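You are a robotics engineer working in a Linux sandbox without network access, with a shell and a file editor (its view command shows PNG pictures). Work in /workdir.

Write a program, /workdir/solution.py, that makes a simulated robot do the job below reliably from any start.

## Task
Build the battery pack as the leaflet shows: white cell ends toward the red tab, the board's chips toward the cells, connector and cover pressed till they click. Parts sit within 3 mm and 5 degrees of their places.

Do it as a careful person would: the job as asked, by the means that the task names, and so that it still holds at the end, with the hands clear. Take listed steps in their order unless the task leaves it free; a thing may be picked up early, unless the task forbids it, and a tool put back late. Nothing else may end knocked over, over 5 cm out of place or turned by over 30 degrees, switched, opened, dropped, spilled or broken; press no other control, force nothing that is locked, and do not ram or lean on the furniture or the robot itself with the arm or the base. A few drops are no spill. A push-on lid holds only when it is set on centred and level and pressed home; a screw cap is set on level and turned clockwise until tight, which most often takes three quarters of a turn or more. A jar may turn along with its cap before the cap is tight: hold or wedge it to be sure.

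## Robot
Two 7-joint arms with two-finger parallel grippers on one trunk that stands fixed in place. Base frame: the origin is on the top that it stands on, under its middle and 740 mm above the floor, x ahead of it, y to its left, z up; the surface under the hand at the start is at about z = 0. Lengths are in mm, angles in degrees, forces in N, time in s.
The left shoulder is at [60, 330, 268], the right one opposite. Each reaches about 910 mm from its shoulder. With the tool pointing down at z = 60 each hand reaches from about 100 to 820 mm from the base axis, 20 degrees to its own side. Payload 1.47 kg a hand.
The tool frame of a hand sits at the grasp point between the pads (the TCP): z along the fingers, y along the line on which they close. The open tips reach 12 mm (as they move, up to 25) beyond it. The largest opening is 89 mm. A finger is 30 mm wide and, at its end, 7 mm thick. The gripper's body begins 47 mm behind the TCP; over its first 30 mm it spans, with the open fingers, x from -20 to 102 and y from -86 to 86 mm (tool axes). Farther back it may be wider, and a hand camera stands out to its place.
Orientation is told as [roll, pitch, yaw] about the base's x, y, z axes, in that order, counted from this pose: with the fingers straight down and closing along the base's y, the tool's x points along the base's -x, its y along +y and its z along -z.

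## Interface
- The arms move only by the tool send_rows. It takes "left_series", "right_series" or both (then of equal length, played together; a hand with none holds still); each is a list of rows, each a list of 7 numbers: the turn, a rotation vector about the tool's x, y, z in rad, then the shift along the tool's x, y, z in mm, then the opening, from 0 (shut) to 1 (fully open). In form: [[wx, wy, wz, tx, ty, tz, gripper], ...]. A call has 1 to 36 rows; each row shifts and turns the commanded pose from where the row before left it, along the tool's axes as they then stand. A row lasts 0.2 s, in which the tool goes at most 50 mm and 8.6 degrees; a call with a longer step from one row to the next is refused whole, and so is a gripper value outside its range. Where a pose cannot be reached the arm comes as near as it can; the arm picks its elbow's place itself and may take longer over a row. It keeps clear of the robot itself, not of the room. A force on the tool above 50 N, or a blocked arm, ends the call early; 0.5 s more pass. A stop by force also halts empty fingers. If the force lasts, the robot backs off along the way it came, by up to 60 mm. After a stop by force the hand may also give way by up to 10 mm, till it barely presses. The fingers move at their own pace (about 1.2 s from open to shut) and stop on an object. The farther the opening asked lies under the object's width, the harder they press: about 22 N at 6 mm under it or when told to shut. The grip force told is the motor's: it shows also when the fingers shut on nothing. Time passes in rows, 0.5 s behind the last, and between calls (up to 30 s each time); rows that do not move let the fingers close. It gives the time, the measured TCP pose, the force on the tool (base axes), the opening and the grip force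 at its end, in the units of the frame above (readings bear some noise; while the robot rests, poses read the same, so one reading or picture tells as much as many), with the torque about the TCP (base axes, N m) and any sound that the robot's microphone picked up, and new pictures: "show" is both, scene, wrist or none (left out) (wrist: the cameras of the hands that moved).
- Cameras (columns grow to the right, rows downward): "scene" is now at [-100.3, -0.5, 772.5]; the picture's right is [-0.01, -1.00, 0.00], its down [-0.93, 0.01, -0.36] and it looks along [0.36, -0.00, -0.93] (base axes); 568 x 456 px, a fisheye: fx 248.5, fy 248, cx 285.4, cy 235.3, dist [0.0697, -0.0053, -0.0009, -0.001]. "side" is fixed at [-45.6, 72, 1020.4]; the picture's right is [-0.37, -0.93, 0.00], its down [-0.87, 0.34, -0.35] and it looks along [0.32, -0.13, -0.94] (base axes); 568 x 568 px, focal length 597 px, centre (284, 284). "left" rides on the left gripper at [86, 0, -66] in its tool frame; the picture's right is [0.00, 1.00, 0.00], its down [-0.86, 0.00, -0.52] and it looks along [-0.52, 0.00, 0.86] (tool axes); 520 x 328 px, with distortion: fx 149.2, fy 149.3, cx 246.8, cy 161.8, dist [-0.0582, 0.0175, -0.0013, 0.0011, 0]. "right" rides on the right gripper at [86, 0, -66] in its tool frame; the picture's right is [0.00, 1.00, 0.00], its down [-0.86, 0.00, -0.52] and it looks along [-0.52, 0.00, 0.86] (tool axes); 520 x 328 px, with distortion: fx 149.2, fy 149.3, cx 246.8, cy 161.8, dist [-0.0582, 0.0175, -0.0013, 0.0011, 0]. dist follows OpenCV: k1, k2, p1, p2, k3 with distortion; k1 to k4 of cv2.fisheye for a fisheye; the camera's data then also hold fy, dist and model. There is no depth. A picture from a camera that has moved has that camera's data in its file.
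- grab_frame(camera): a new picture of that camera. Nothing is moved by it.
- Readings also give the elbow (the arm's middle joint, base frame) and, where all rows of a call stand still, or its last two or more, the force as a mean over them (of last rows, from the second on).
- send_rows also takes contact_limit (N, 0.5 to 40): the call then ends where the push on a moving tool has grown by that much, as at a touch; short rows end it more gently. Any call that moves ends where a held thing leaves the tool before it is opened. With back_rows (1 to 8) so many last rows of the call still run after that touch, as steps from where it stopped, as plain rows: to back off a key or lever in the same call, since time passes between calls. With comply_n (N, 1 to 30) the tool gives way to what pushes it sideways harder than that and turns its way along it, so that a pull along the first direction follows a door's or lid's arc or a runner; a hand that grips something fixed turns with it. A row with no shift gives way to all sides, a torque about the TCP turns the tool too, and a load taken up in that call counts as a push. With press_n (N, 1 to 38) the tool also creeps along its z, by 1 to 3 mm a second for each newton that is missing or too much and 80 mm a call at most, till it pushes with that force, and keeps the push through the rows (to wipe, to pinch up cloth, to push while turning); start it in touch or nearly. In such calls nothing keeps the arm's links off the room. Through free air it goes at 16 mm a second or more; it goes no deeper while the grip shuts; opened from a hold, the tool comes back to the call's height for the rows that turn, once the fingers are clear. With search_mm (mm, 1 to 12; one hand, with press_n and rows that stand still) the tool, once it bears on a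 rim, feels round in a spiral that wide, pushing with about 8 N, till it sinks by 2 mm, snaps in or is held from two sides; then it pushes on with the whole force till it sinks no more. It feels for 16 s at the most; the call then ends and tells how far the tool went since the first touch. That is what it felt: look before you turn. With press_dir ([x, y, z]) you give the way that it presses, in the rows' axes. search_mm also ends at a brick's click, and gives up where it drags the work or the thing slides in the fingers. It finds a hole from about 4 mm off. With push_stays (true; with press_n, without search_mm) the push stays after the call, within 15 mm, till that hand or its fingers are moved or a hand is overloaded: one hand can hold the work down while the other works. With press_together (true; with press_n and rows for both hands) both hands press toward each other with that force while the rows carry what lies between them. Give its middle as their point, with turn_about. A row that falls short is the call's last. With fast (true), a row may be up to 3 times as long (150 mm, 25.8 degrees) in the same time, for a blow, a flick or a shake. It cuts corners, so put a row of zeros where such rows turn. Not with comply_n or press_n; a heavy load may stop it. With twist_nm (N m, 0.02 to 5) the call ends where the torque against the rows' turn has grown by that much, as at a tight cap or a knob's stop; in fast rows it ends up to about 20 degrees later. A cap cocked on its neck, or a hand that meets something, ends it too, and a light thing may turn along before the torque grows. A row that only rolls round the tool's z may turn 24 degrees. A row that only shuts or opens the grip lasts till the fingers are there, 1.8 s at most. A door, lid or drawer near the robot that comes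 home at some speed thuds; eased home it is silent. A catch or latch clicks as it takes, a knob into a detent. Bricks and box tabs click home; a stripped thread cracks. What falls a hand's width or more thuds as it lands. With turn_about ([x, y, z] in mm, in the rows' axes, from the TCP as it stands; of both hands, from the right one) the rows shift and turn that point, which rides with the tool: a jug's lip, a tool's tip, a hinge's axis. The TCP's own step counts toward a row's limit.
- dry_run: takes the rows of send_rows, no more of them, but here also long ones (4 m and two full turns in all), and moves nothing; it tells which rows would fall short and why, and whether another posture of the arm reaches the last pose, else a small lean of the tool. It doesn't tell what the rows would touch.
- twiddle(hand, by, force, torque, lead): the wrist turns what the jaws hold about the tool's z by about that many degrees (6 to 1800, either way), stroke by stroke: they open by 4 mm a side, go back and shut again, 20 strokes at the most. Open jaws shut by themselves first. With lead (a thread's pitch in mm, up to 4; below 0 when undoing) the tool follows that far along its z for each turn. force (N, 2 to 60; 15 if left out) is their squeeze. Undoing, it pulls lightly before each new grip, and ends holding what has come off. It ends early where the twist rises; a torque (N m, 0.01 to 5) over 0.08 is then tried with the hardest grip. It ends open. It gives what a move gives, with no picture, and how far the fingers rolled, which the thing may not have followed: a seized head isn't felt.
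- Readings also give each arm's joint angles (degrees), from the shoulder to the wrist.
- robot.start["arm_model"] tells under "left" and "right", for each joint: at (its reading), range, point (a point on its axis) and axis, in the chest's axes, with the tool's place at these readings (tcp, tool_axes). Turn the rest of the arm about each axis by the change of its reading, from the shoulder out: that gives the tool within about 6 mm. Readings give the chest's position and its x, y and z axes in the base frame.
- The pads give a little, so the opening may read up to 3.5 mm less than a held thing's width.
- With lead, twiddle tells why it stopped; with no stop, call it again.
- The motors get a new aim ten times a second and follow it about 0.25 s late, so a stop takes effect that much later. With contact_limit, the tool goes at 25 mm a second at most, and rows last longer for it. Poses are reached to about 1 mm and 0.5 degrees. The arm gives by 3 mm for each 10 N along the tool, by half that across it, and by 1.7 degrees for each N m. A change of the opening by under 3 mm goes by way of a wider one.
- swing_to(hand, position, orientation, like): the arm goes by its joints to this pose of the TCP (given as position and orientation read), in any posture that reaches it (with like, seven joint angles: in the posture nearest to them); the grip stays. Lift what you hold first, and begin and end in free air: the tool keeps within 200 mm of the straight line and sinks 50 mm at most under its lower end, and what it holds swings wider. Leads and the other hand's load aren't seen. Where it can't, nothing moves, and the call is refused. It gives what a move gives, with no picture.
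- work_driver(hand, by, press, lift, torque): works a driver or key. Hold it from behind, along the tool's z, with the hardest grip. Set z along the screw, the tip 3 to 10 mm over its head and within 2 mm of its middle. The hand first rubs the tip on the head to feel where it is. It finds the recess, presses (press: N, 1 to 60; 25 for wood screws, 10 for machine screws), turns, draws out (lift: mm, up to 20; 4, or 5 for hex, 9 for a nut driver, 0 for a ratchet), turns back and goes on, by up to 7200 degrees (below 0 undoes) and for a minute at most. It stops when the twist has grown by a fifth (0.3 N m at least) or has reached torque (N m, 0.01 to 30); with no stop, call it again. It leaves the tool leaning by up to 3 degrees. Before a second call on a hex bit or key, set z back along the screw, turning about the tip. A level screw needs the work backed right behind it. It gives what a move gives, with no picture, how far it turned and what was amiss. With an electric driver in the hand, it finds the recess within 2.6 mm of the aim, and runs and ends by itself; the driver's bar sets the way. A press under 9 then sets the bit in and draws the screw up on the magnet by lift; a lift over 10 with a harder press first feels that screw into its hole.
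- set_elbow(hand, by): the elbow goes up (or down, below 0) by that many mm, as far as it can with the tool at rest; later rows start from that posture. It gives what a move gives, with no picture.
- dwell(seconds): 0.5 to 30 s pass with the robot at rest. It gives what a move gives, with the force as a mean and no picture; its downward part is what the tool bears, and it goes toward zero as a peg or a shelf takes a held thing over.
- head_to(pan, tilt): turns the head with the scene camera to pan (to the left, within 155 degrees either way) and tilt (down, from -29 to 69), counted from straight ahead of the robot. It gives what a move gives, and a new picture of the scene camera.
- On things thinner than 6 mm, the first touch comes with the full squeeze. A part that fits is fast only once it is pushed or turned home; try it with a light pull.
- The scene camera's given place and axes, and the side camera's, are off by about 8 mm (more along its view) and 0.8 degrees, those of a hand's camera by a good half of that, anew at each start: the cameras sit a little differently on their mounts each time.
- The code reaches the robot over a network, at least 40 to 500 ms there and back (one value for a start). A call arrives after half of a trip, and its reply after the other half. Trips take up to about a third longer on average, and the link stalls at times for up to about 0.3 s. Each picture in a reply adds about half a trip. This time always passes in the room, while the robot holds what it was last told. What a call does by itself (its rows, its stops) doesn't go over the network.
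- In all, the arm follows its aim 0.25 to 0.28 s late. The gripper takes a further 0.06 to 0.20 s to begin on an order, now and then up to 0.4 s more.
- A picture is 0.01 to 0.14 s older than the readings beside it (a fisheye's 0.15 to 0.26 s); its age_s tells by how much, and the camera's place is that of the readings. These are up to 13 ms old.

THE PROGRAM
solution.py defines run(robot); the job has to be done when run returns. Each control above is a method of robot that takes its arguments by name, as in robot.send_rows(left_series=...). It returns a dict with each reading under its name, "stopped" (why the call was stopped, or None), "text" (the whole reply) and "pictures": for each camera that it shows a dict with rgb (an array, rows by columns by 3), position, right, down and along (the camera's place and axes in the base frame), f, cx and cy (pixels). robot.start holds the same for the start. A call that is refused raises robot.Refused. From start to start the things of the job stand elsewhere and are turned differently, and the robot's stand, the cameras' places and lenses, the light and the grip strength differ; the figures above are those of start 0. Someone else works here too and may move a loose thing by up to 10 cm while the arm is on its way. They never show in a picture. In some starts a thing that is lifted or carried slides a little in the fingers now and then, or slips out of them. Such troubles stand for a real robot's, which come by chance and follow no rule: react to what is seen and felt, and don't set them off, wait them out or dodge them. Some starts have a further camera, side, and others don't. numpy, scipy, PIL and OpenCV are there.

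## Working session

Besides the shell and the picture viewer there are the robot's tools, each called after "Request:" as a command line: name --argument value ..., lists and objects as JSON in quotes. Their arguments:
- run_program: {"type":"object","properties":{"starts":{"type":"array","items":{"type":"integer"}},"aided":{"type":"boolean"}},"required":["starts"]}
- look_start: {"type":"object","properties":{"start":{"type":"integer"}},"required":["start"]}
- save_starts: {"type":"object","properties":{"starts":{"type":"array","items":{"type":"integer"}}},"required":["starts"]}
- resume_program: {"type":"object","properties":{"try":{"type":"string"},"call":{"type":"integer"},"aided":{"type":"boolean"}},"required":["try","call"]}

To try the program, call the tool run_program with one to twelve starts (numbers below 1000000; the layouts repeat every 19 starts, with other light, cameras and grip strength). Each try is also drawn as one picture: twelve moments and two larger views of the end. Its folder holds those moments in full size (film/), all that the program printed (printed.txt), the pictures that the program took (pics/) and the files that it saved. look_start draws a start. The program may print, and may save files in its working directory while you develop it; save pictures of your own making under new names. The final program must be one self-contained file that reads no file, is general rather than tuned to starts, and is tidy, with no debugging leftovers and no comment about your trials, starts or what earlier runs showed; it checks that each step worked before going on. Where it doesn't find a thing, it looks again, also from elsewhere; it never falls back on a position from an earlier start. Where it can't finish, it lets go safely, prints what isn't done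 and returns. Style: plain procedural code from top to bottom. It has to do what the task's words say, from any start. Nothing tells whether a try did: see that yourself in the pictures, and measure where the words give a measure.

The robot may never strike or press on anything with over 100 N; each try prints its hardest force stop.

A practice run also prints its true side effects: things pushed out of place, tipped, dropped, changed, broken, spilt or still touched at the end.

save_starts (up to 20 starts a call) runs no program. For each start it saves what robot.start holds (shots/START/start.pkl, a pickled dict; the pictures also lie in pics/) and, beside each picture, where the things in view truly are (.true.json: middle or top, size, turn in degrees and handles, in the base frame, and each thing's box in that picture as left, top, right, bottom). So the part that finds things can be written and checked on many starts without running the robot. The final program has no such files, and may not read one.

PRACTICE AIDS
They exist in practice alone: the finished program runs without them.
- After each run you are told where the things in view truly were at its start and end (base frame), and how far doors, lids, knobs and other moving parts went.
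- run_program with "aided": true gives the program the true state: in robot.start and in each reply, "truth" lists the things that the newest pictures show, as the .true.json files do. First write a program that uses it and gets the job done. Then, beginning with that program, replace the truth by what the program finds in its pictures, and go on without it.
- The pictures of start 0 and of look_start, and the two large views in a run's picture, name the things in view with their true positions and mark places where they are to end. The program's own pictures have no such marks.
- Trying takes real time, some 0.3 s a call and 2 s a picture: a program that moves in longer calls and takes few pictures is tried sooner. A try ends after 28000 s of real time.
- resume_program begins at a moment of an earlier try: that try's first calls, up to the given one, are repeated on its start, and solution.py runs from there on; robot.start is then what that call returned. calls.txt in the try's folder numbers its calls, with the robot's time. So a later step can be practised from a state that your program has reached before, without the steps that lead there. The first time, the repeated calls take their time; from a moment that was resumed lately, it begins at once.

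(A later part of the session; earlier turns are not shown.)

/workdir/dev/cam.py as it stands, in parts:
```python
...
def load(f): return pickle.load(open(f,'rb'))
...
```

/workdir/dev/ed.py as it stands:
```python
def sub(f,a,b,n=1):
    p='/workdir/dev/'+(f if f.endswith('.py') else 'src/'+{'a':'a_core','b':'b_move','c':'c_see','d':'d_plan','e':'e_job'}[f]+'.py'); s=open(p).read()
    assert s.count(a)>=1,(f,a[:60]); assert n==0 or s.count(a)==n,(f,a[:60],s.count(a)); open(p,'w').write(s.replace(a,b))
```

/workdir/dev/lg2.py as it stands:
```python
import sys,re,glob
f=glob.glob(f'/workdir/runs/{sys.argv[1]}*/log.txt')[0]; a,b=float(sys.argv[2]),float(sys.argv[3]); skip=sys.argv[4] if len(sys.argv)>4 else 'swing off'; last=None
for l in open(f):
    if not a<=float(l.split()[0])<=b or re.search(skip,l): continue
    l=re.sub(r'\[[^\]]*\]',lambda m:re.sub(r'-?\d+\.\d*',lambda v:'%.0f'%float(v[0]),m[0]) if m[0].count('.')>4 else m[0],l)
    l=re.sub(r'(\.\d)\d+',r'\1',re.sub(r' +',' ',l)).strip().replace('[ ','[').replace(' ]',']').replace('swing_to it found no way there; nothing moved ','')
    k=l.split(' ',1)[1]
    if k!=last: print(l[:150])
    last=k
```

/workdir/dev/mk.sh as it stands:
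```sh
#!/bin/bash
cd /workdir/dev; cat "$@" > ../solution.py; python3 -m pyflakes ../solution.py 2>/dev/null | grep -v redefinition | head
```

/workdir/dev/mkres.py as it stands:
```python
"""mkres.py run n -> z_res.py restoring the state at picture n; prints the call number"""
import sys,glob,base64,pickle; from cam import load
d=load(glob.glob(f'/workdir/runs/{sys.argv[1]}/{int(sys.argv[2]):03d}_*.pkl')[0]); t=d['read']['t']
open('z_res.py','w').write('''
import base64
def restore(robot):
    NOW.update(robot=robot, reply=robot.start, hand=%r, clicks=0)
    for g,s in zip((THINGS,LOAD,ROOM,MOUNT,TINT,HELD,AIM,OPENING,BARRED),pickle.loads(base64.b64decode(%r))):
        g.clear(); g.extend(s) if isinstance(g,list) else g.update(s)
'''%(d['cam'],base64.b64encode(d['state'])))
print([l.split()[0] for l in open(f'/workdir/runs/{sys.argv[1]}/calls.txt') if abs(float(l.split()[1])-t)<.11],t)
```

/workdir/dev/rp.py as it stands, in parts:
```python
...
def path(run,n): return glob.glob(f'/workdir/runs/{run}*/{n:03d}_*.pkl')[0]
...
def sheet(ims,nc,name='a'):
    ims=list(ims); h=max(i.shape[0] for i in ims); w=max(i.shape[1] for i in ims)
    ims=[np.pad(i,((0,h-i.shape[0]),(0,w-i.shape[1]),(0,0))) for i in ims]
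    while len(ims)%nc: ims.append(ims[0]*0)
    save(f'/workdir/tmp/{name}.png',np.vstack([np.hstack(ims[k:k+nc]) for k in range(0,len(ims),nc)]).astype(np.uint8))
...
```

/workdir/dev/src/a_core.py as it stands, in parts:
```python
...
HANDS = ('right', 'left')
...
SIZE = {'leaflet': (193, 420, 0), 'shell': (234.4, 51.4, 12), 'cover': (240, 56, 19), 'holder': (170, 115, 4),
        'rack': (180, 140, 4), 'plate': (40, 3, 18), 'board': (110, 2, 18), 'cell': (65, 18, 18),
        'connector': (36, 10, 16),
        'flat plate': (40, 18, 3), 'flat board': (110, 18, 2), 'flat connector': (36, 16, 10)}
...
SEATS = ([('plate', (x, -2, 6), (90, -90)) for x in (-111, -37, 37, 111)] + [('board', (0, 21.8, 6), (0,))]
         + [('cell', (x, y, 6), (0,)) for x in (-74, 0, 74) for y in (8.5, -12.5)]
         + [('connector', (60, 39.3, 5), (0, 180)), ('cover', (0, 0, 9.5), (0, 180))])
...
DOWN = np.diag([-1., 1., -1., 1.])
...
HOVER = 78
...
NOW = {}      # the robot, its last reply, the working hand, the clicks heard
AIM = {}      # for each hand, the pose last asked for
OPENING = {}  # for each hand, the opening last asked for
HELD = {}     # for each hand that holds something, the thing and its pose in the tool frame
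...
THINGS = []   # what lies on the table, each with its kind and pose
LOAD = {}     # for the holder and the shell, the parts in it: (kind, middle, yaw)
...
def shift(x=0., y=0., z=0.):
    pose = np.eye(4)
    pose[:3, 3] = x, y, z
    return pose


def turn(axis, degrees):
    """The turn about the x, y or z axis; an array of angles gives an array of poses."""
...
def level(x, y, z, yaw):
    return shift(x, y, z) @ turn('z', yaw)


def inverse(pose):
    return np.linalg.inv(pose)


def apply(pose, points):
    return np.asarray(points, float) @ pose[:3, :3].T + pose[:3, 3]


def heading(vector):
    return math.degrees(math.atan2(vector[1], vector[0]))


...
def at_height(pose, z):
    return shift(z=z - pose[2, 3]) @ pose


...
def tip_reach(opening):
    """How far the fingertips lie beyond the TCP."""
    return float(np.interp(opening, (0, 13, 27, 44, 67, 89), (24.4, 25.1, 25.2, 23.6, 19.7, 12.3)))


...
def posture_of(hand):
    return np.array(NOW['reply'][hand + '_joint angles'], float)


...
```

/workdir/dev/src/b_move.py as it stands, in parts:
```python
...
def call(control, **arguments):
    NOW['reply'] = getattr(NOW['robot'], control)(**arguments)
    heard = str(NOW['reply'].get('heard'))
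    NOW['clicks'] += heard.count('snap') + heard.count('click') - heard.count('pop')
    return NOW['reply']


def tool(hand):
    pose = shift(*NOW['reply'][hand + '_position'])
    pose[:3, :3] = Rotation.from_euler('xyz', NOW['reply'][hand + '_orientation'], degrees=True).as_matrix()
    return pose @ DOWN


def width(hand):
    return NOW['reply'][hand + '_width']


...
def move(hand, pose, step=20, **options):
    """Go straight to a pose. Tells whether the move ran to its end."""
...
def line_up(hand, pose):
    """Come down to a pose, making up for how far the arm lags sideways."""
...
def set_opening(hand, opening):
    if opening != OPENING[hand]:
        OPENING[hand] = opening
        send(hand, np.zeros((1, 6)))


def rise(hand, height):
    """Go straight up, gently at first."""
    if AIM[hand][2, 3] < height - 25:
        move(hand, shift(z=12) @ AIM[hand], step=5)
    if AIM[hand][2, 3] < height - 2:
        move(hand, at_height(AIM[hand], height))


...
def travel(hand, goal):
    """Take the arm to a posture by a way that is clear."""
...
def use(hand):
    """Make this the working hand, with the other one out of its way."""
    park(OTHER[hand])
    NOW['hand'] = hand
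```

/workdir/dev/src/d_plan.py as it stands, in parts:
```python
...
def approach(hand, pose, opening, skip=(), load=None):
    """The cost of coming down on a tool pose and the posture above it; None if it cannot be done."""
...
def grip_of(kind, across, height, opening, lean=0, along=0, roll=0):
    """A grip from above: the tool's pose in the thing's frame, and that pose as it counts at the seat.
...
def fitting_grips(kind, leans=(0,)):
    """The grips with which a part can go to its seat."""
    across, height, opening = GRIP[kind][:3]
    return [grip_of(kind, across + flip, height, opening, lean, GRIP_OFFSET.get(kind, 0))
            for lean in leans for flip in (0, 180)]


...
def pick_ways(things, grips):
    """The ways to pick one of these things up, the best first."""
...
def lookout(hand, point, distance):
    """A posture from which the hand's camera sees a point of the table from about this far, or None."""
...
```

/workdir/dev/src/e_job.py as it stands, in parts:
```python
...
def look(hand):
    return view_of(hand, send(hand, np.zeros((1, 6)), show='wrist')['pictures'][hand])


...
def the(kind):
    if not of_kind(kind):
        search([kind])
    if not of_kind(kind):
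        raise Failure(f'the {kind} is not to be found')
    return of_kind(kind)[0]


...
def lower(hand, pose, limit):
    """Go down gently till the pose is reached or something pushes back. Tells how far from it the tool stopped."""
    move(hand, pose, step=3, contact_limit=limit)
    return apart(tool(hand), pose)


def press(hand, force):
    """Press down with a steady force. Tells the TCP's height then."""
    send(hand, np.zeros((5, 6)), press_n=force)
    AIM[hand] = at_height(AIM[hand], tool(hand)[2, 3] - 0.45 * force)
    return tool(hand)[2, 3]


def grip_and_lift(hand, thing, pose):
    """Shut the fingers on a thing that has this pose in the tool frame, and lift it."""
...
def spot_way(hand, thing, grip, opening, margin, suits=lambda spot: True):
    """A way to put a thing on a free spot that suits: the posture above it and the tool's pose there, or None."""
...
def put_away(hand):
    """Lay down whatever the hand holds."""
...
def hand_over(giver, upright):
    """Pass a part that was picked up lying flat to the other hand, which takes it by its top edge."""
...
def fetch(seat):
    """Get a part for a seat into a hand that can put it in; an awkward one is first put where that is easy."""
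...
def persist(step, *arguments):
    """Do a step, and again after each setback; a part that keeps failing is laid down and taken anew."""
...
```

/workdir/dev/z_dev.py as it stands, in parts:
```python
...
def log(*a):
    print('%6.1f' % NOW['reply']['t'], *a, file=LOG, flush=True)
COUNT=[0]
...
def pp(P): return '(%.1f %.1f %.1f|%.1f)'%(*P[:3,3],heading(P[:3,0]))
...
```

View /workdir/tmp/a.png

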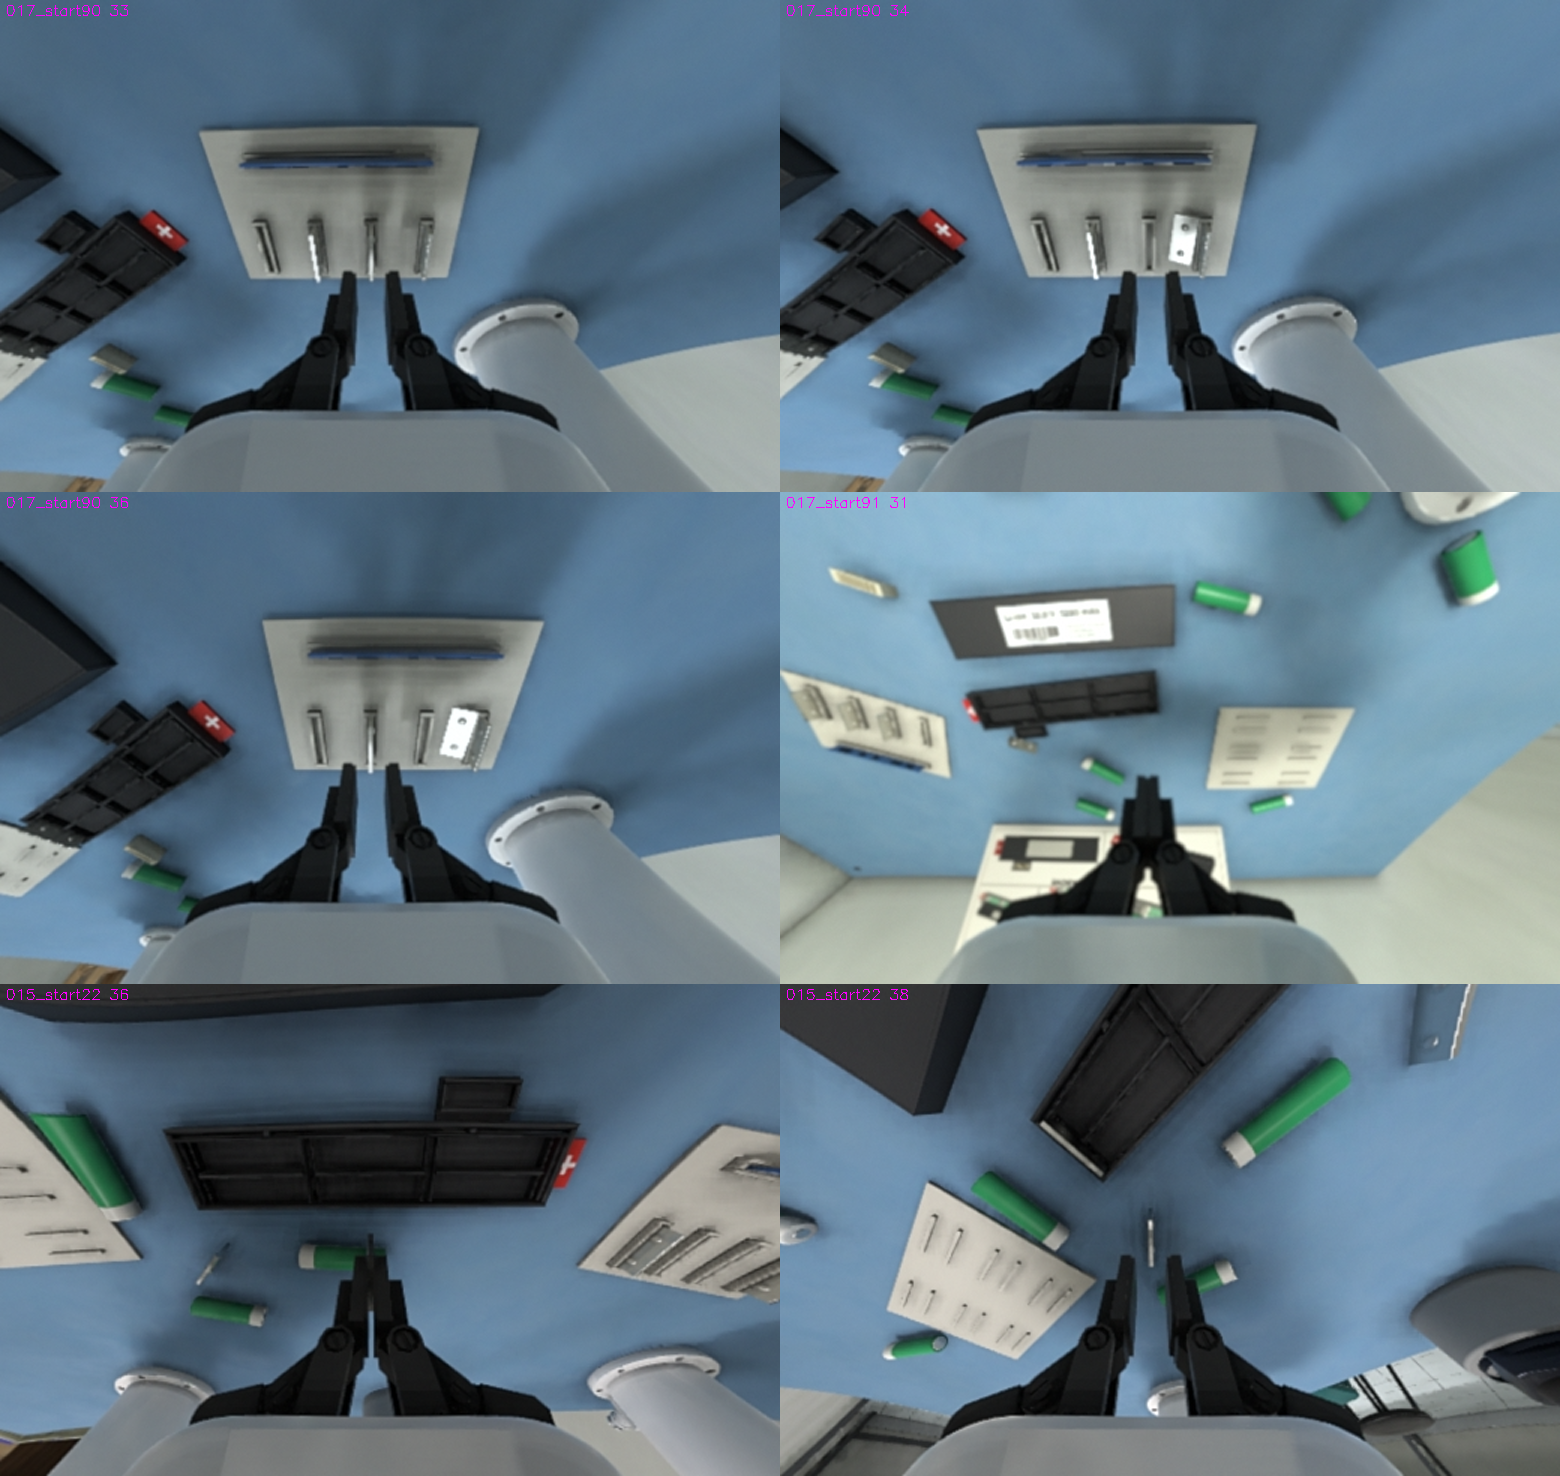

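```bash
cd /workdir/runs; head -3 017_start90/calls.txt | cut -c1-250; for r in 017_start90 017_start91 017_start94 015_start22; do echo $r; grep -n "left the tool" $r/calls.txt | cut -c1-200 | head -5; done; awk '$2>205 && $2<215' 017_start90/calls.txt | cut -c1-200;  awk '$2>142 && $2<150' 017_start91/calls.txt | cut -c1-200; ls 017_start90 | grep -v pkl
```

```text
1 1.5 s head_to
2 5.0 s swing_to
3 7.5 s swing_to
017_start90
017_start91
017_start94
015_start22
91 205.6 s send_rows
92 207.8 s send_rows
93 209.3 s send_rows
94 210.7 s send_rows
95 211.9 s send_rows
96 213.7 s send_rows
97 214.7 s send_rows
63 143.3 s send_rows
64 144.5 s send_rows
65 145.7 s send_rows
66 146.6 s send_rows
67 149.1 s swing_to
calls.txt
film
film.png
log.txt
pics
printed.txt
solution.py
```

```bash
cd /workdir/dev; export OMP_NUM_THREADS=1; cat > z_truth.py <<'E'

# ---- experiment helpers (aided)
NAMES={'plate':'contact plate','board':'protection board','connector':'connector block','cell':'battery cell','cover':'battery cover'}
def true_near(kind,point,reply=None):
    T=[o for o in (reply or NOW['reply']).get('truth') or [] if o['name']==NAMES[kind]]
    return sorted(T,key=lambda o:math.dist(o['centre'][:2],point[:2]))
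def tshow(o): return str({k:v for k,v in o.items() if k not in('name','box','boxes','box_px')})[:230]
def let_drop(hand,velocity,spin=0):
    """open the fingers while the hand moves"""
    thing,pose=HELD.pop(hand); v=np.array(velocity)*.2@AIM[hand][:3,:3]; w=width(hand)
    rows=[[math.radians(spin)*.2,0,0,*v,g] for g in (0,(w+8)/89,(w+8)/89,(w+8)/89,(w+8)/89)]
    call('send_rows',**{hand+'_series':rows}); AIM[hand]=tool(hand); OPENING[hand]=w+8
    return thing
def snaps(hand,point,distances=(280,170)):
    for d in distances:
        q=lookout(hand,point[:2],d)
        if q is not None:
            with contextlib.suppress(Setback): travel(hand,q); look(hand)
E
cat > ex12.py <<'E'

def loose_one(kind,point):
    """the true part of that kind that is neither in a slot nor in a seat"""
    homes=[apply(the(f)['pose'],p[1]) for f in('holder','shell') for p in LOAD[f]]
    T=[o for o in true_near(kind,point) if min([math.dist(o['centre'],h) for h in homes],default=99)>5]
    return T[0] if T else None
def as_flat(kind,o):
    yaw=o['yaw']+(90 if o['size'][0]<o['size'][1] else 0)
    return {'kind':'flat '+kind,'pose':level(*o['centre'],yaw),'rough':False}
def drag(hand,thing,goal):
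    top=thing['pose'][2,3]+SIZE[thing['kind']][2]/2
    ways=[w for w in pick_ways([thing],[grip_of('plate',a,tip_reach(0)+SIZE[thing['kind']][2]/2+4,0) for a in(0,180)])]
    w=ways[0]; hand=w['hand']; use(hand); set_opening(hand,0); travel(hand,w['above']); pose=thing['pose']@w['grip']['pose']
    line_up(hand,shift(z=12)@pose); lower(hand,shift(z=-9)@pose,3); log('touch',tool(hand)[2,3]-tip_reach(0),'top',top)
    move(hand,shift(*goal)@AIM[hand],step=5,press_n=4); log('dragged',pp(tool(hand)),NOW['reply'][hand+'_wrist_force'],NOW['reply']['stopped'])
    AIM[hand]=tool(hand); rise(hand,HOVER); look(hand); return hand
def run(robot):
    restore(robot); rng=np.random.default_rng(3)
    for i,seat in enumerate(SEATS[:5]):
      try:
        kind=seat[0]
        if HELD: put_away(next(iter(HELD)))
        while not HELD: fetch(seat)
        hand=next(iter(HELD)); q=posture_of(hand); P=AIM[hand]; place=P[:3,3]
        if i in(0,2,4):
            move(hand,at_height(P,55)); let_drop(hand,P[:3,1]*(-7 if i!=4 else 9),0); move(hand,P); set_opening(hand,16); look(hand); log('REF/after',COUNT[0])
        else:
            th=dict(HELD[hand][0],pose=level(300,0,9,30)); spot=spot_way(hand,th,inverse(HELD[hand][1]),16,50); travel(hand,spot[0]); place=spot[1][:3,3]
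            let_drop(hand,AIM[hand][:3,1]*25); look(hand)
        snaps(hand,place); o=loose_one(kind,place); log('TRUE',tshow(o))
        th=as_flat(kind,o)
        if o['centre'][2]>4.5 and o['centre'][2]<10 and i in(0,2,4):
            H=the('holder')['pose']; d=th['pose'][:3,0]*np.sign(th['pose'][:3,0]@(-H[:3,1] if kind=='plate' else np.array([0,-H[1,3],0])))
            hand=drag(hand,th,d*(75 if kind=='plate' else 165)); o=loose_one(kind,tool(hand)[:3,3]); log('TRUE',tshow(o)); th=as_flat(kind,o)
            log('holder',[tshow(x) for x in NOW['reply']['truth'] if 'slotted' in x['name']],pp(H))
        if o['centre'][2]>4: log('not flat'); continue
        THINGS.append(th); w=pick_ways([th],fitting_grips(th['kind']))[0]; hand=w['hand']; use(hand); set_opening(hand,w['grip']['opening']); travel(hand,w['above']); look(hand)
        pose=th['pose']@w['grip']['pose']; line_up(hand,shift(z=21)@pose); log('low',lower(hand,pose,6))
        grip_and_lift(hand,th,inverse(w['grip']['pose'])); log('width',width(hand)); look(hand)
        hand_over(hand,turn('x',90 if kind=='board' or (HELD[hand][1]@turn('x',90))[0,2]<0 else -90)); hand=NOW['hand']; look(hand); log('handed',hand,width(hand),HELD[hand][0]['kind'])
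        o=loose_one(kind,tool(hand)[:3,3]); log('TRUE in hand',o and apply(inverse(tool(hand)),o['centre']),HELD[hand][1][:3,3])
        HELD[hand][0]['rough']=False
        persist(fill,seat)
      except Exception as e:
        import traceback; log('EXC',traceback.format_exc()[-400:])
        for h in HANDS: rise(h,HOVER)
        if HELD: break
E
grep -n "^ *[0-9.]* \(pick\|search\|fit\)" ../runs/019_start106/log.txt | awk 'NR>20 && NR<40' | cut -c1-130; grep -n "pick" ../runs/019_start106/log.txt ../runs/019_start96/log.txt | head -30 | cut -c1-120
```

```text
../runs/019_start106/log.txt:43:  73.7 pick shell right cost 1.0 grip 0.0 (162.3 136.9 6.0|-69.0) [ 77.6  14.3  -0.  125
../runs/019_start106/log.txt:75: 228.1 pick plate right cost 1.0 grip 0.0 (367.7 -453.1 13.0|0.7) [-21.8 -10.2   0.  156
../runs/019_start106/log.txt:89: 274.3 pick plate right cost 0.0 grip 0.0 (367.0 -412.9 13.0|0.7) [-15.1 -12.9   0.  158
../runs/019_start106/log.txt:105: 314.7 pick plate right cost 0.1 grip 0.0 (366.5 -373.0 13.0|0.6) [ -8.  -14.6   0.  16
../runs/019_start106/log.txt:119: 355.1 pick plate right cost 0.1 grip 0.0 (365.9 -333.6 13.0|0.7) [ -0.7 -15.4   0.  16
../runs/019_start106/log.txt:133: 396.4 pick board right cost 0.0 grip 0.0 (431.3 -392.1 13.0|-89.3) [  -9.5   -2.     0
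../runs/019_start106/log.txt:150: 438.4 pick cell right cost 0.0 grip 0.0 (294.6 -11.0 9.0|-90.1) [  53.7    1.2   -0.  
../runs/019_start106/log.txt:164: 473.7 pick cell right cost 0.0 grip 0.0 (359.2 154.1 13.0|-67.9) [ 58.3  29.   -0.  10
../runs/019_start106/log.txt:179: 508.6 pick cell right cost 0.0 grip 0.0 (382.4 -184.4 9.0|-97.3) [ 24.3  -6.1  -0.  15
../runs/019_start106/log.txt:193: 544.1 pick cell left cost 1.1 grip 0.0 (552.0 281.3 9.0|62.1) [  5.7  16.9  -0.  122.2
../runs/019_start106/log.txt:204: 581.0 pick cell left cost 0.0 grip 0.0 (244.8 -153.3 9.0|-116.4) [ 69.1  20.6  -0.  11
../runs/019_start106/log.txt:214: 616.3 pick cell left cost 0.2 grip 0.0 (366.5 300.6 9.0|32.6) [  5.5 -14.9   0.  160.7
../runs/019_start106/log.txt:225: 650.7 pick connector left cost 0.8 grip 0.0 (137.1 -169.8 8.0|167.7) [ 70.   19.1  11.
../runs/019_start106/log.txt:239: 691.6 pick cover left cost 0.0 grip 0.0 (471.6 -110.4 9.5|88.3) [ 46.9  34.9   0.   93
../runs/019_start96/log.txt:31:  63.9 pick shell left cost 0.0 grip 0.0 (292.8 -121.1 6.0|-99.8) [ 62.7  19.    0.  119.
../runs/019_start96/log.txt:57: 200.5 pick plate right cost 1.1 grip 0.0 (350.0 -429.1 13.0|-4.5) [-18.9 -15.2   0.  161
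../runs/019_start96/log.txt:69: 241.4 pick plate right cost 0.2 grip 0.0 (359.3 -307.5 13.0|-4.5) [  4.3 -16.6  -0.  162
../runs/019_start96/log.txt:81: 280.2 pick plate right cost 0.6 grip 0.0 (353.5 -387.0 13.0|-4.4) [-11.  -16.8   0.  162
../runs/019_start96/log.txt:98: 335.3 pick plate right cost 4.5 grip 0.0 (356.2 -347.5 13.0|-4.3) [ -3.4 -17.3   0.  162
../runs/019_start96/log.txt:109: 374.7 pick board right cost 0.0 grip 0.0 (419.6 -372.3 13.0|-94.4) [ -6.7  -4.6   0.  1
../runs/019_start96/log.txt:120: 412.6 pick cell right cost 0.0 grip 0.0 (160.2 143.2 9.0|-149.4) [ 78.   15.2   0.  124
../runs/019_start96/log.txt:130: 445.0 pick cell left cost 1.0 grip 0.0 (402.8 321.5 9.0|152.4) [  1.4  -8.    0.  154. 
../runs/019_start96/log.txt:141: 481.4 pick cell left cost 3.2 grip 0.0 (434.8 31.9 9.0|170.4) [ 38.5  14.5  -0.  125.7 
../runs/019_start96/log.txt:156: 513.4 pick cell left cost 3.9 grip 0.0 (112.5 15.8 9.0|-136.4) [ 80.5 -12.8  -0.  158.7
../runs/019_start96/log.txt:167: 546.2 pick cell left cost 9.6 grip 1.9 (468.5 117.7 9.0|101.7) [  35.5    6.9   -6.   1
../runs/019_start96/log.txt:179: 582.6 pick cell right cost 2.7 grip 0.0 (195.4 256.0 9.0|138.1) [ 66.1  35.4  13.2  94.
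../runs/019_start96/log.txt:186: 614.2 pick cell right cost 1.5 grip 0.0 (200.2 159.4 9.0|138.2) [ 74.   19.2   0.  118.
../runs/019_start96/log.txt:195: 647.5 pick connector right cost 4.0 grip 1.9 (232.2 -401.3 8.0|33.7) [-28.5 -31.2  -1.8
../runs/019_start96/log.txt:200: 672.4 pick connector left cost 4.3 grip 0.0 (259.9 -340.2 8.0|33.7) [ 65.3  59.1  16.5 
../runs/019_start96/log.txt:212: 715.5 pick cover left cost 0.0 grip 0.0 (432.1 -138.4 9.5|87.8) [ 51.5  34.1  -0.   95.
```

```bash
cd /workdir/dev; export OMP_NUM_THREADS=1; python3 - <<'E'
from ed import sub
sub('e',"""    thing['pose'] = level(*thing['pose'][:2, 3], SIZE[thing['kind']][2] / 2, heading(thing['pose'][:3, 0]))
    thing.pop('slot', None)
    THINGS.append(thing)
""","""    pose = level(*thing['pose'][:2, 3], SIZE[thing['kind']][2] / 2, heading(thing['pose'][:3, 0]))
    THINGS.append({'kind': thing['kind'], 'pose': pose, 'rough': False})
""")
E
sed -n 66,76p ../runs/019_start106/log.txt | cut -c1-130; python3 - <<'E'
import glob
from cam import load
for f in sorted(glob.glob('/workdir/runs/019_start106/0[23]*.pkl')): print(f[-13:],load(f)['read']['t'],end='; ')
E
```

```text
 216.6     fit #35 cell (351.9 275.6 9.0|-65.8) d (-5.6 0.4 0.0|18.2) [31] 6
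 222.7     fit #36 cell (552.0 281.3 9.0|62.1) d (2.9 1.7 0.0|2.1) [100] 22
 222.7     fit #36 cell (366.5 300.6 9.0|32.6) d (5.2 -0.5 0.0|-3.4) [95] 20
 222.7     fit #36 cell (354.7 165.2 13.0|112.1) d (-1.1 -0.6 0.0|4.1) [64] 8
 222.7     fit #36 cell (364.4 132.8 13.0|-67.2) d (-2.5 -0.5 0.0|4.8) [40] 0
 222.7     fit #36 cell (360.6 140.9 13.0|-69.8) d (-8.8 -13.1 0.0|-33.8) [42] 0
 222.7 search {} co(472,-110) ho(392,-393) ra(370,154) ce(246,-152) ce(382,-184) ce(295,-10) co(137,-170) ce(359,154) ce(367,301) 
 228.1     fit #37 cell (294.4 -10.9 9.0|-89.7) d (0.5 -0.2 0.0|0.0) [100] 12
 228.1     fit #37 shell (219.6 59.1 6.0|-98.6) d (-0.1 -0.0 0.0|0.0) [88] 59
 228.1 pick plate right cost 1.0 grip 0.0 (367.7 -453.1 13.0|0.7) [-21.8 -10.2   0.  156.2   0.   34.  -22.5]
 237.2     fit #38 holder (391.8 -392.6 2.0|-89.3) d (-0.1 -0.2 0.0|-0.0) [98] 137
020_right.pkl 133.6; 021_right.pkl 137.5; /022_left.pkl 148.5; /023_left.pkl 152.6; /024_left.pkl 156.6; /025_left.pkl 160.0; /026_left.pkl 163.2; /027_left.pkl 166.3; /028_left.pkl 170.3; /029_left.pkl 173.7; 030_right.pkl 185.8; 031_right.pkl 193.1; 032_right.pkl 197.5; 033_right.pkl 203.4; /034_left.pkl 210.8; /035_left.pkl 216.6; /036_left.pkl 222.7; /037_left.pkl 228.1; 038_right.pkl 237.2; 039_right.pkl 252.6; 
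```

```bash
cd /workdir/dev; export OMP_NUM_THREADS=1; python3 mkres.py 019_start106 37; ./mk.sh src/*.py z_dev.py z_res.py z_truth.py ex12.py; python3 -c "import ast;ast.parse(open('/workdir/solution.py').read())"
```

```text
['90'] 228.1
```

Request:
resume_program --try "019_start106" --call 90 --aided true

```text
start 106: the program ran to its end; ended at 377 s after 97 calls; force stops 0; side effects: none; picture: runs/021_start106/film.png
truly, at the start (base frame, mm): battery shell middle [173.0, 133.0, 6.0], turned -69.0 degrees; battery cell middle [552.0, 280.0, 9.0], turned 62.0 degrees; battery cell middle [383.0, -184.0, 9.0], turned -98.0 degrees; battery cell middle [360.0, 153.0, 13.0], turned -69.0 degrees; battery cell middle [246.0, -153.0, 9.0], turned -117.0 degrees; battery cell middle [366.0, 300.0, 9.0], turned 33.0 degrees; battery cell middle [294.0, -11.0, 9.0], turned -90.0 degrees; contact plate middle [366.0, -333.0, 13.0], turned -90.0 degrees; contact plate middle [366.0, -373.0, 13.0], turned -90.0 degrees; contact plate middle [367.0, -413.0, 13.0], turned -90.0 degrees; contact plate middle [367.0, -453.0, 13.0], turned -90.0 degrees; protection board middle [431.0, -392.0, 13.0], turned -90.0 degrees; connector block middle [139.0, -169.0, 8.0], turned 165.0 degrees; battery cover middle [472.0, -110.0, 10.0], turned -92.0 degrees; ribbed cell holder middle [370.0, 152.0, 4.0], turned -90.0 degrees; leaflet middle [624.0, -123.0, 133.0], turned -89.0 degrees
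truly, at the end (base frame, mm): battery shell middle [229.0, 49.0, 6.0], turned -99.0 degrees; battery cell middle [552.0, 280.0, 9.0], turned 62.0 degrees; battery cell middle [383.0, -184.0, 9.0], turned -98.0 degrees; battery cell middle [360.0, 153.0, 13.0], turned -69.0 degrees; battery cell middle [246.0, -153.0, 9.0], turned -117.0 degrees; battery cell middle [366.0, 300.0, 9.0], turned 33.0 degrees; battery cell middle [294.0, -11.0, 9.0], turned -90.0 degrees; contact plate middle [345.0, -82.0, 2.0], turned 118.0 degrees; contact plate middle [365.0, -376.0, 12.0], turned 91.0 degrees; contact plate middle [334.0, -464.0, 8.0], turned 49.0 degrees; protection board middle [432.0, -392.0, 13.0], turned -90.0 degrees; connector block middle [139.0, -169.0, 8.0], turned 165.0 degrees; battery cover middle [472.0, -110.0, 10.0], turned -92.0 degrees; slotted plate holder middle [391.0, -392.0, 5.0], turned -90.0 degrees; leaflet middle [624.0, -123.0, 133.0], turned -89.0 degrees
```

```bash
cd /workdir/dev; export OMP_NUM_THREADS=1; python3 lg2.py 021_start106 0 999 "swing off| fit " | cut -c1-220 | head -70; grep -A6 EXC ../runs/021_start106/log.txt | tail -20 | cut -c1-200
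```

```text
223.2 pick plate right cost 1.0 grip 0.0 (367.7 -453.1 13.0|0.7) [-22 -10 0 156 0 34 -22]
237.3 lower z 36.1 of 36.0 False
248.1 REF/after 3
254.2 TRUE {'centre': [367.0, -462.0, 9.0], 'size': [3.0, 40.0, 18.0], 'yaw': 90.0, 'tilt': 115, 'foot_top_z': [4.0, 15.0]}
261.6 lower z 36.9 of 29.9 True
261.6 touch 12.5 top 10.5
265.4 dragged (292.2 -462.2 27.4|-0.2) [0.7, -0.4, 0.6] None
269.1 TRUE {'centre': [334.0, -464.0, 8.0], 'size': [3.0, 40.0, 18.0], 'yaw': 49.0, 'tilt': 105, 'foot_top_z': [0.0, 15.0]}
269.1 holder ["{'centre': [391.0, -392.0, 5.0], 'size': [170.0, 115.0, 10.0], 'yaw': -90.0, 'tilt': 0, 'foot_top_z': [0.0, 10.0]}"] (391.6 -392.4 2.0|
269.1 not flat
269.1 pick plate right cost 0.0 grip 0.0 (366.8 -412.7 13.0|0.6) [-15 -13 0 159 0 34 -16]
279.8 lower z 35.7 of 36.0 False
296.9 TRUE {'centre': [365.0, -86.0, 9.0], 'size': [3.0, 40.0, 18.0], 'yaw': -62.0, 'tilt': 0, 'foot_top_z': [0.0, 18.0]}
296.9 not flat
296.9 pick plate right cost 0.1 grip 0.0 (366.4 -372.2 13.0|0.5) [-8 -15 -0 160 -0 34 -8]
306.4 lower z 36.0 of 36.0 False
317.3 REF/after 12
323.3 TRUE {'centre': [365.0, -376.0, 12.0], 'size': [3.0, 40.0, 18.0], 'yaw': 91.0, 'tilt': 90, 'foot_top_z': [10.0, 13.0]}
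323.3 not flat
323.3 pick plate right cost 0.1 grip 0.0 (366.2 -332.2 13.0|0.6) [-0 -15 0 161 0 34 -1]
331.5 lower z 36.2 of 36.0 False
349.2 TRUE {'centre': [365.0, -86.0, 9.0], 'size': [3.0, 40.0, 18.0], 'yaw': -62.0, 'tilt': 0, 'foot_top_z': [0.0, 18.0]}
349.2 not flat
349.2 pick board right cost 0.0 grip 0.0 (431.6 -391.4 13.0|-89.4) [-9 -2 -0 147 -0 35 -100]
359.5 lower z 36.9 of 36.0 False
370.6 REF/after 20
376.5 TRUE {'centre': [432.0, -392.0, 13.0], 'size': [110.0, 2.0, 18.0], 'yaw': -90.0, 'tilt': 9, 'foot_top_z': [4.0, 22.0]}
376.5 not flat
```

```bash
cd /workdir/dev; export OMP_NUM_THREADS=1; cat > t6.py <<'E'
from rp import *
ims=[]
for n in map(int,sys.argv[2:]):
    d=load(path(sys.argv[1],n)); im=cv2.resize(d['pic']['rgb'][20:230,110:390],None,fx=1.8,fy=1.8,interpolation=cv2.INTER_CUBIC); cv2.putText(im,f'{n}',(5,15),0,.5,(255,0,255),1); ims.append(im)
sheet(ims,3)
E
python3 t6.py 021_start106 2 3 5 6 8 10 12 14 16 17 18 20
```

```text
(no output)
```

View /workdir/tmp/a.png

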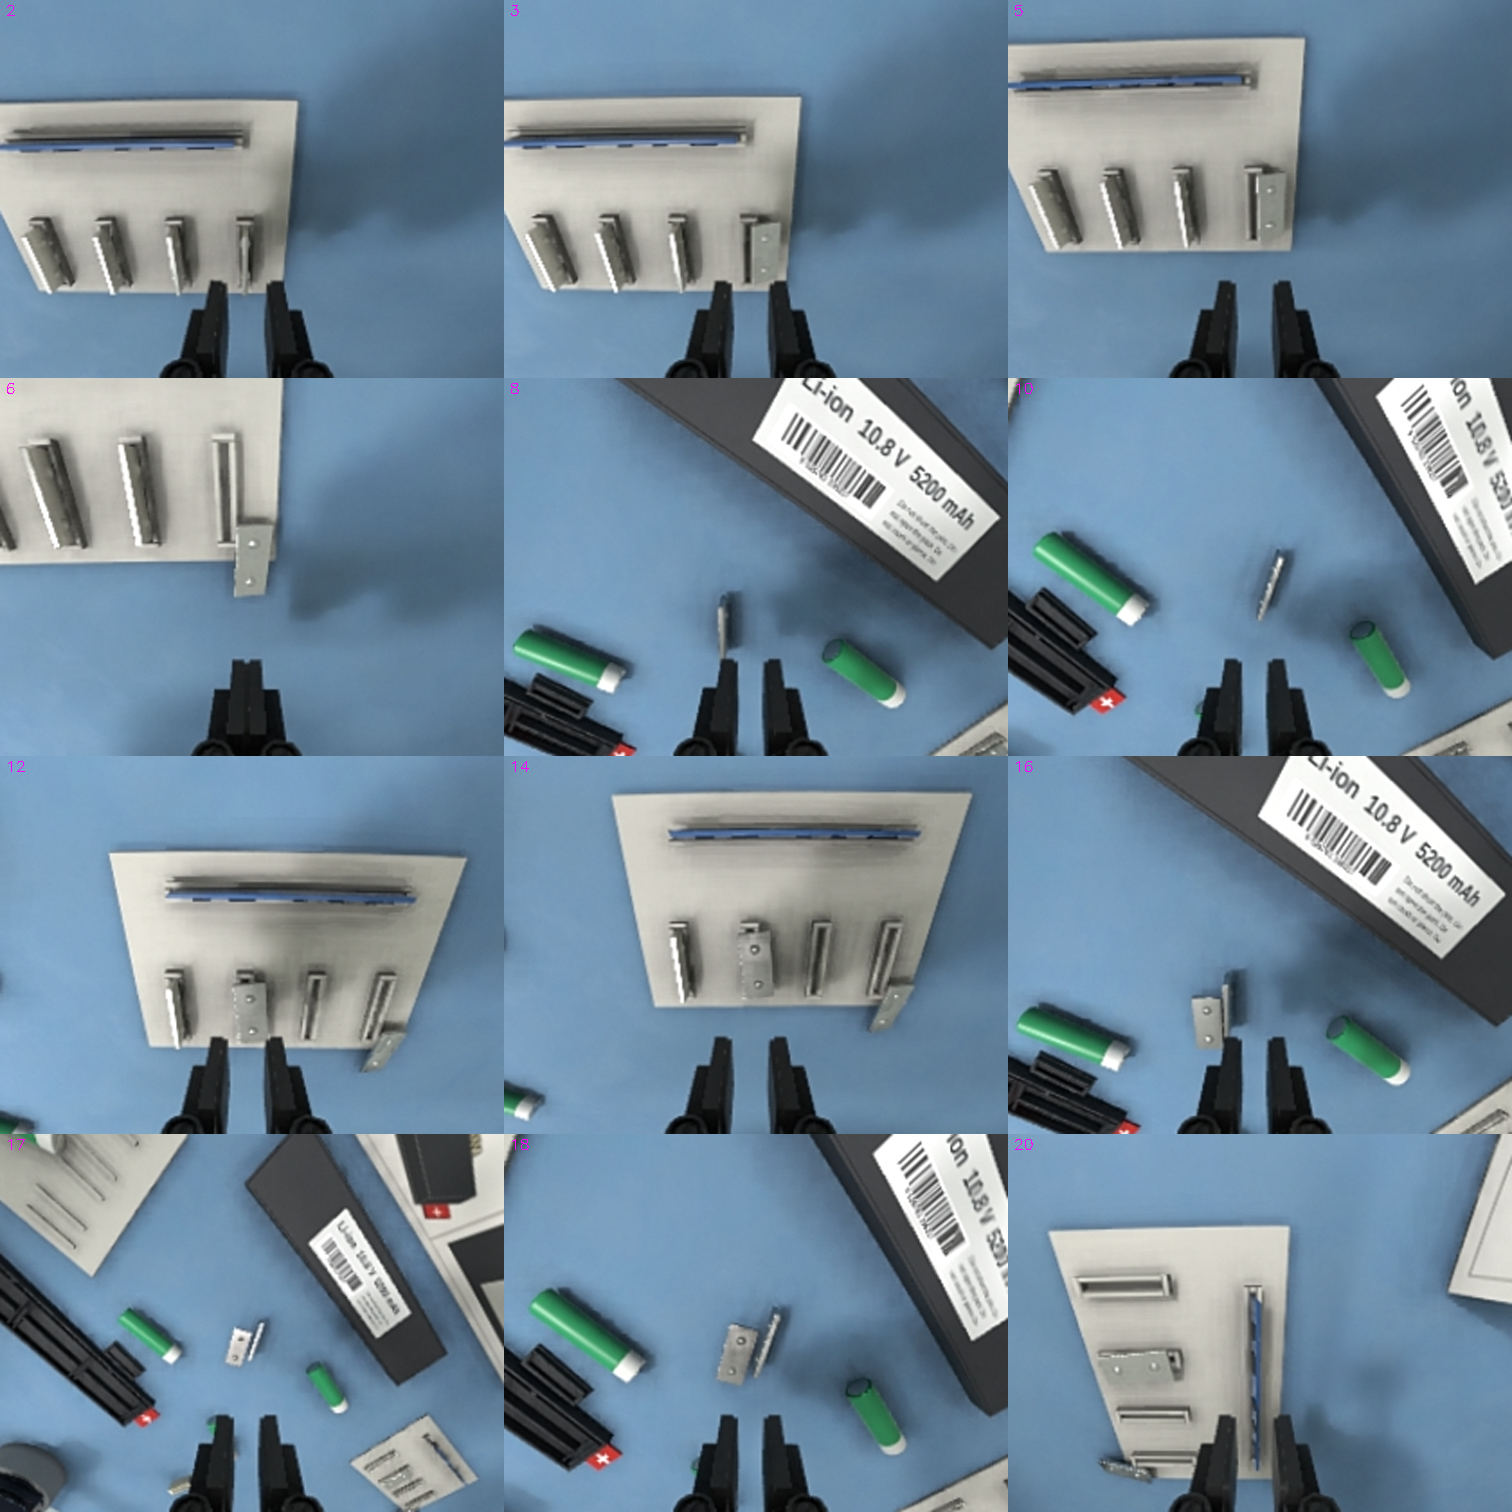

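```bash
cd /workdir/dev; export OMP_NUM_THREADS=1; cat > ex12.py <<'E'

def loose_one(kind,point):
    homes=[apply(the(f)['pose'],p[1]) for f in('holder','shell') for p in LOAD[f]]
    T=[o for o in true_near(kind,point) if min([math.dist(o['centre'],h) for h in homes],default=99)>5]
    return T[0] if T else None
def as_flat(kind,o):
    yaw=o['yaw']+(90 if o['size'][0]<o['size'][1] else 0)
    return {'kind':'flat '+kind,'pose':level(*o['centre'],yaw),'rough':False}
def drag(hand,thing,goal):
    set_opening(hand,0); P=level(*thing['pose'][:2,3],tip_reach(0)+4,heading(goal))@DOWN
    if P[:3,0]@AIM[hand][:3,0]<0: P=P@turn('z',180)
    travel(hand,approach(hand,shift(z=20)@P,0)[1])
    line_up(hand,shift(z=16)@P); lower(hand,P,3); log('touch',tool(hand)[2,3]-tip_reach(0)); press(hand,4); log('pressed',tool(hand)[2,3]-tip_reach(0))
    n=int(np.linalg.norm(goal)/25+.99)
    for k in range(n):
        AIM[hand]=at_height(AIM[hand],tool(hand)[2,3]); move(hand,shift(*goal/n)@AIM[hand],step=1.5,press_n=5); log('dragged',pp(tool(hand)@shift(z=tip_reach(0))),NOW['reply'][hand+'_wrist_force'],NOW['reply']['stopped'])
    AIM[hand]=tool(hand); rise(hand,HOVER); look(hand); return hand
def run(robot):
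    restore(robot); rng=np.random.default_rng(3)
    for i,seat in enumerate(SEATS[:5]):
      try:
        kind=seat[0]
        if HELD: put_away(next(iter(HELD)))
        while not HELD: fetch(seat)
        hand=next(iter(HELD)); q=posture_of(hand); P=AIM[hand]; place=P[:3,3]; H=the('holder')['pose']
        d=(H[:3,0]*(-14,-4,1,14,0)[i]+H[:3,1]*(0,3,0,-4,-14)[i]); side=np.sign(d@P[:3,1])
        move(hand,shift(*d)@at_height(P,60)@turn('x',-side*(25,12,12,25,25)[i])); let_drop(hand,(0,0,0),0); move(hand,P); set_opening(hand,16); look(hand); log('REF/after',COUNT[0])
        o=loose_one(kind,place); log('TRUE',tshow(o),apply(inverse(H),o['centre']))
        th=as_flat(kind,o)
        for k in range(2):
          if o['foot_top_z'][1]>4.5:
            d=-H[:3,1]*(apply(inverse(H),o['centre'])[1]+57+40) if kind=='plate' else -H[:3,0]*160
            hand=drag(hand,th,d); o=loose_one(kind,tool(hand)[:3,3]); log('TRUE',tshow(o)); th=as_flat(kind,o)
            log('holder',[x['centre'] for x in NOW['reply']['truth'] if 'slotted' in x['name']],pp(H))
        if o['foot_top_z'][1]>4.5: log('not flat'); continue
        snaps(hand,o['centre'])
        THINGS.append(th); w=pick_ways([th],fitting_grips(th['kind']))[0]; hand=w['hand']; use(hand); set_opening(hand,w['grip']['opening']); travel(hand,w['above']); look(hand)
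        pose=th['pose']@w['grip']['pose']; line_up(hand,shift(z=21)@pose); log('low',lower(hand,pose,6))
        grip_and_lift(hand,th,inverse(w['grip']['pose'])); log('width',width(hand)); look(hand)
        hand_over(hand,turn('x',90 if kind=='board' or (HELD[hand][1]@turn('x',90))[0,2]<0 else -90)); hand=NOW['hand']; look(hand); log('handed',hand,width(hand),HELD[hand][0]['kind'])
        o=loose_one(kind,tool(hand)[:3,3]); log('TRUE in hand',o and apply(inverse(tool(hand)),o['centre']),HELD[hand][1][:3,3])
        persist(fill,seat)
      except Exception as e:
        import traceback; log('EXC',traceback.format_exc()[-400:])
        for h in HANDS: rise(h,HOVER)
        if HELD: break
E
./mk.sh src/*.py z_dev.py z_res.py z_truth.py ex12.py
```

```text
(no output)
```

Request:
resume_program --try "019_start106" --call 90 --aided true

```text
start 106: the program ran to its end; ended at 587 s after 187 calls; force stops 0; side effects: none; picture: runs/022_start106/film.png
truly, at the start (base frame, mm): battery shell middle [173.0, 133.0, 6.0], turned -69.0 degrees; battery cell middle [552.0, 280.0, 9.0], turned 62.0 degrees; battery cell middle [383.0, -184.0, 9.0], turned -98.0 degrees; battery cell middle [360.0, 153.0, 13.0], turned -69.0 degrees; battery cell middle [246.0, -153.0, 9.0], turned -117.0 degrees; battery cell middle [366.0, 300.0, 9.0], turned 33.0 degrees; battery cell middle [294.0, -11.0, 9.0], turned -90.0 degrees; contact plate middle [366.0, -333.0, 13.0], turned -90.0 degrees; contact plate middle [366.0, -373.0, 13.0], turned -90.0 degrees; contact plate middle [367.0, -413.0, 13.0], turned -90.0 degrees; contact plate middle [367.0, -453.0, 13.0], turned -90.0 degrees; protection board middle [431.0, -392.0, 13.0], turned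 -90.0 degrees; connector block middle [139.0, -169.0, 8.0], turned 165.0 degrees; battery cover middle [472.0, -110.0, 10.0], turned -92.0 degrees; ribbed cell holder middle [370.0, 152.0, 4.0], turned -90.0 degrees; leaflet middle [624.0, -123.0, 133.0], turned -89.0 degrees
truly, at the end (base frame, mm): battery shell middle [229.0, 49.0, 6.0], turned -99.0 degrees; battery cell middle [552.0, 280.0, 9.0], turned 62.0 degrees; battery cell middle [383.0, -184.0, 9.0], turned -98.0 degrees; battery cell middle [360.0, 153.0, 13.0], turned -69.0 degrees; battery cell middle [246.0, -153.0, 9.0], turned -117.0 degrees; battery cell middle [366.0, 300.0, 9.0], turned 33.0 degrees; battery cell middle [294.0, -11.0, 9.0], turned -90.0 degrees; contact plate middle [366.0, -319.0, 13.0], turned -88.0 degrees; contact plate middle [364.0, -383.0, 13.0], turned -94.0 degrees; contact plate middle [325.0, -443.0, 7.0], turned -12.0 degrees; contact plate middle [323.0, -391.0, 4.0], turned -179.0 degrees; protection board middle [406.0, -380.0, 5.0], turned -95.0 degrees; connector block middle [139.0, -169.0, 8.0], turned 165.0 degrees; battery cover middle [472.0, -110.0, 10.0], turned -92.0 degrees; slotted plate holder middle [391.0, -391.0, 5.0], turned -89.0 degrees; leaflet middle [624.0, -123.0, 133.0], turned -89.0 degrees
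```

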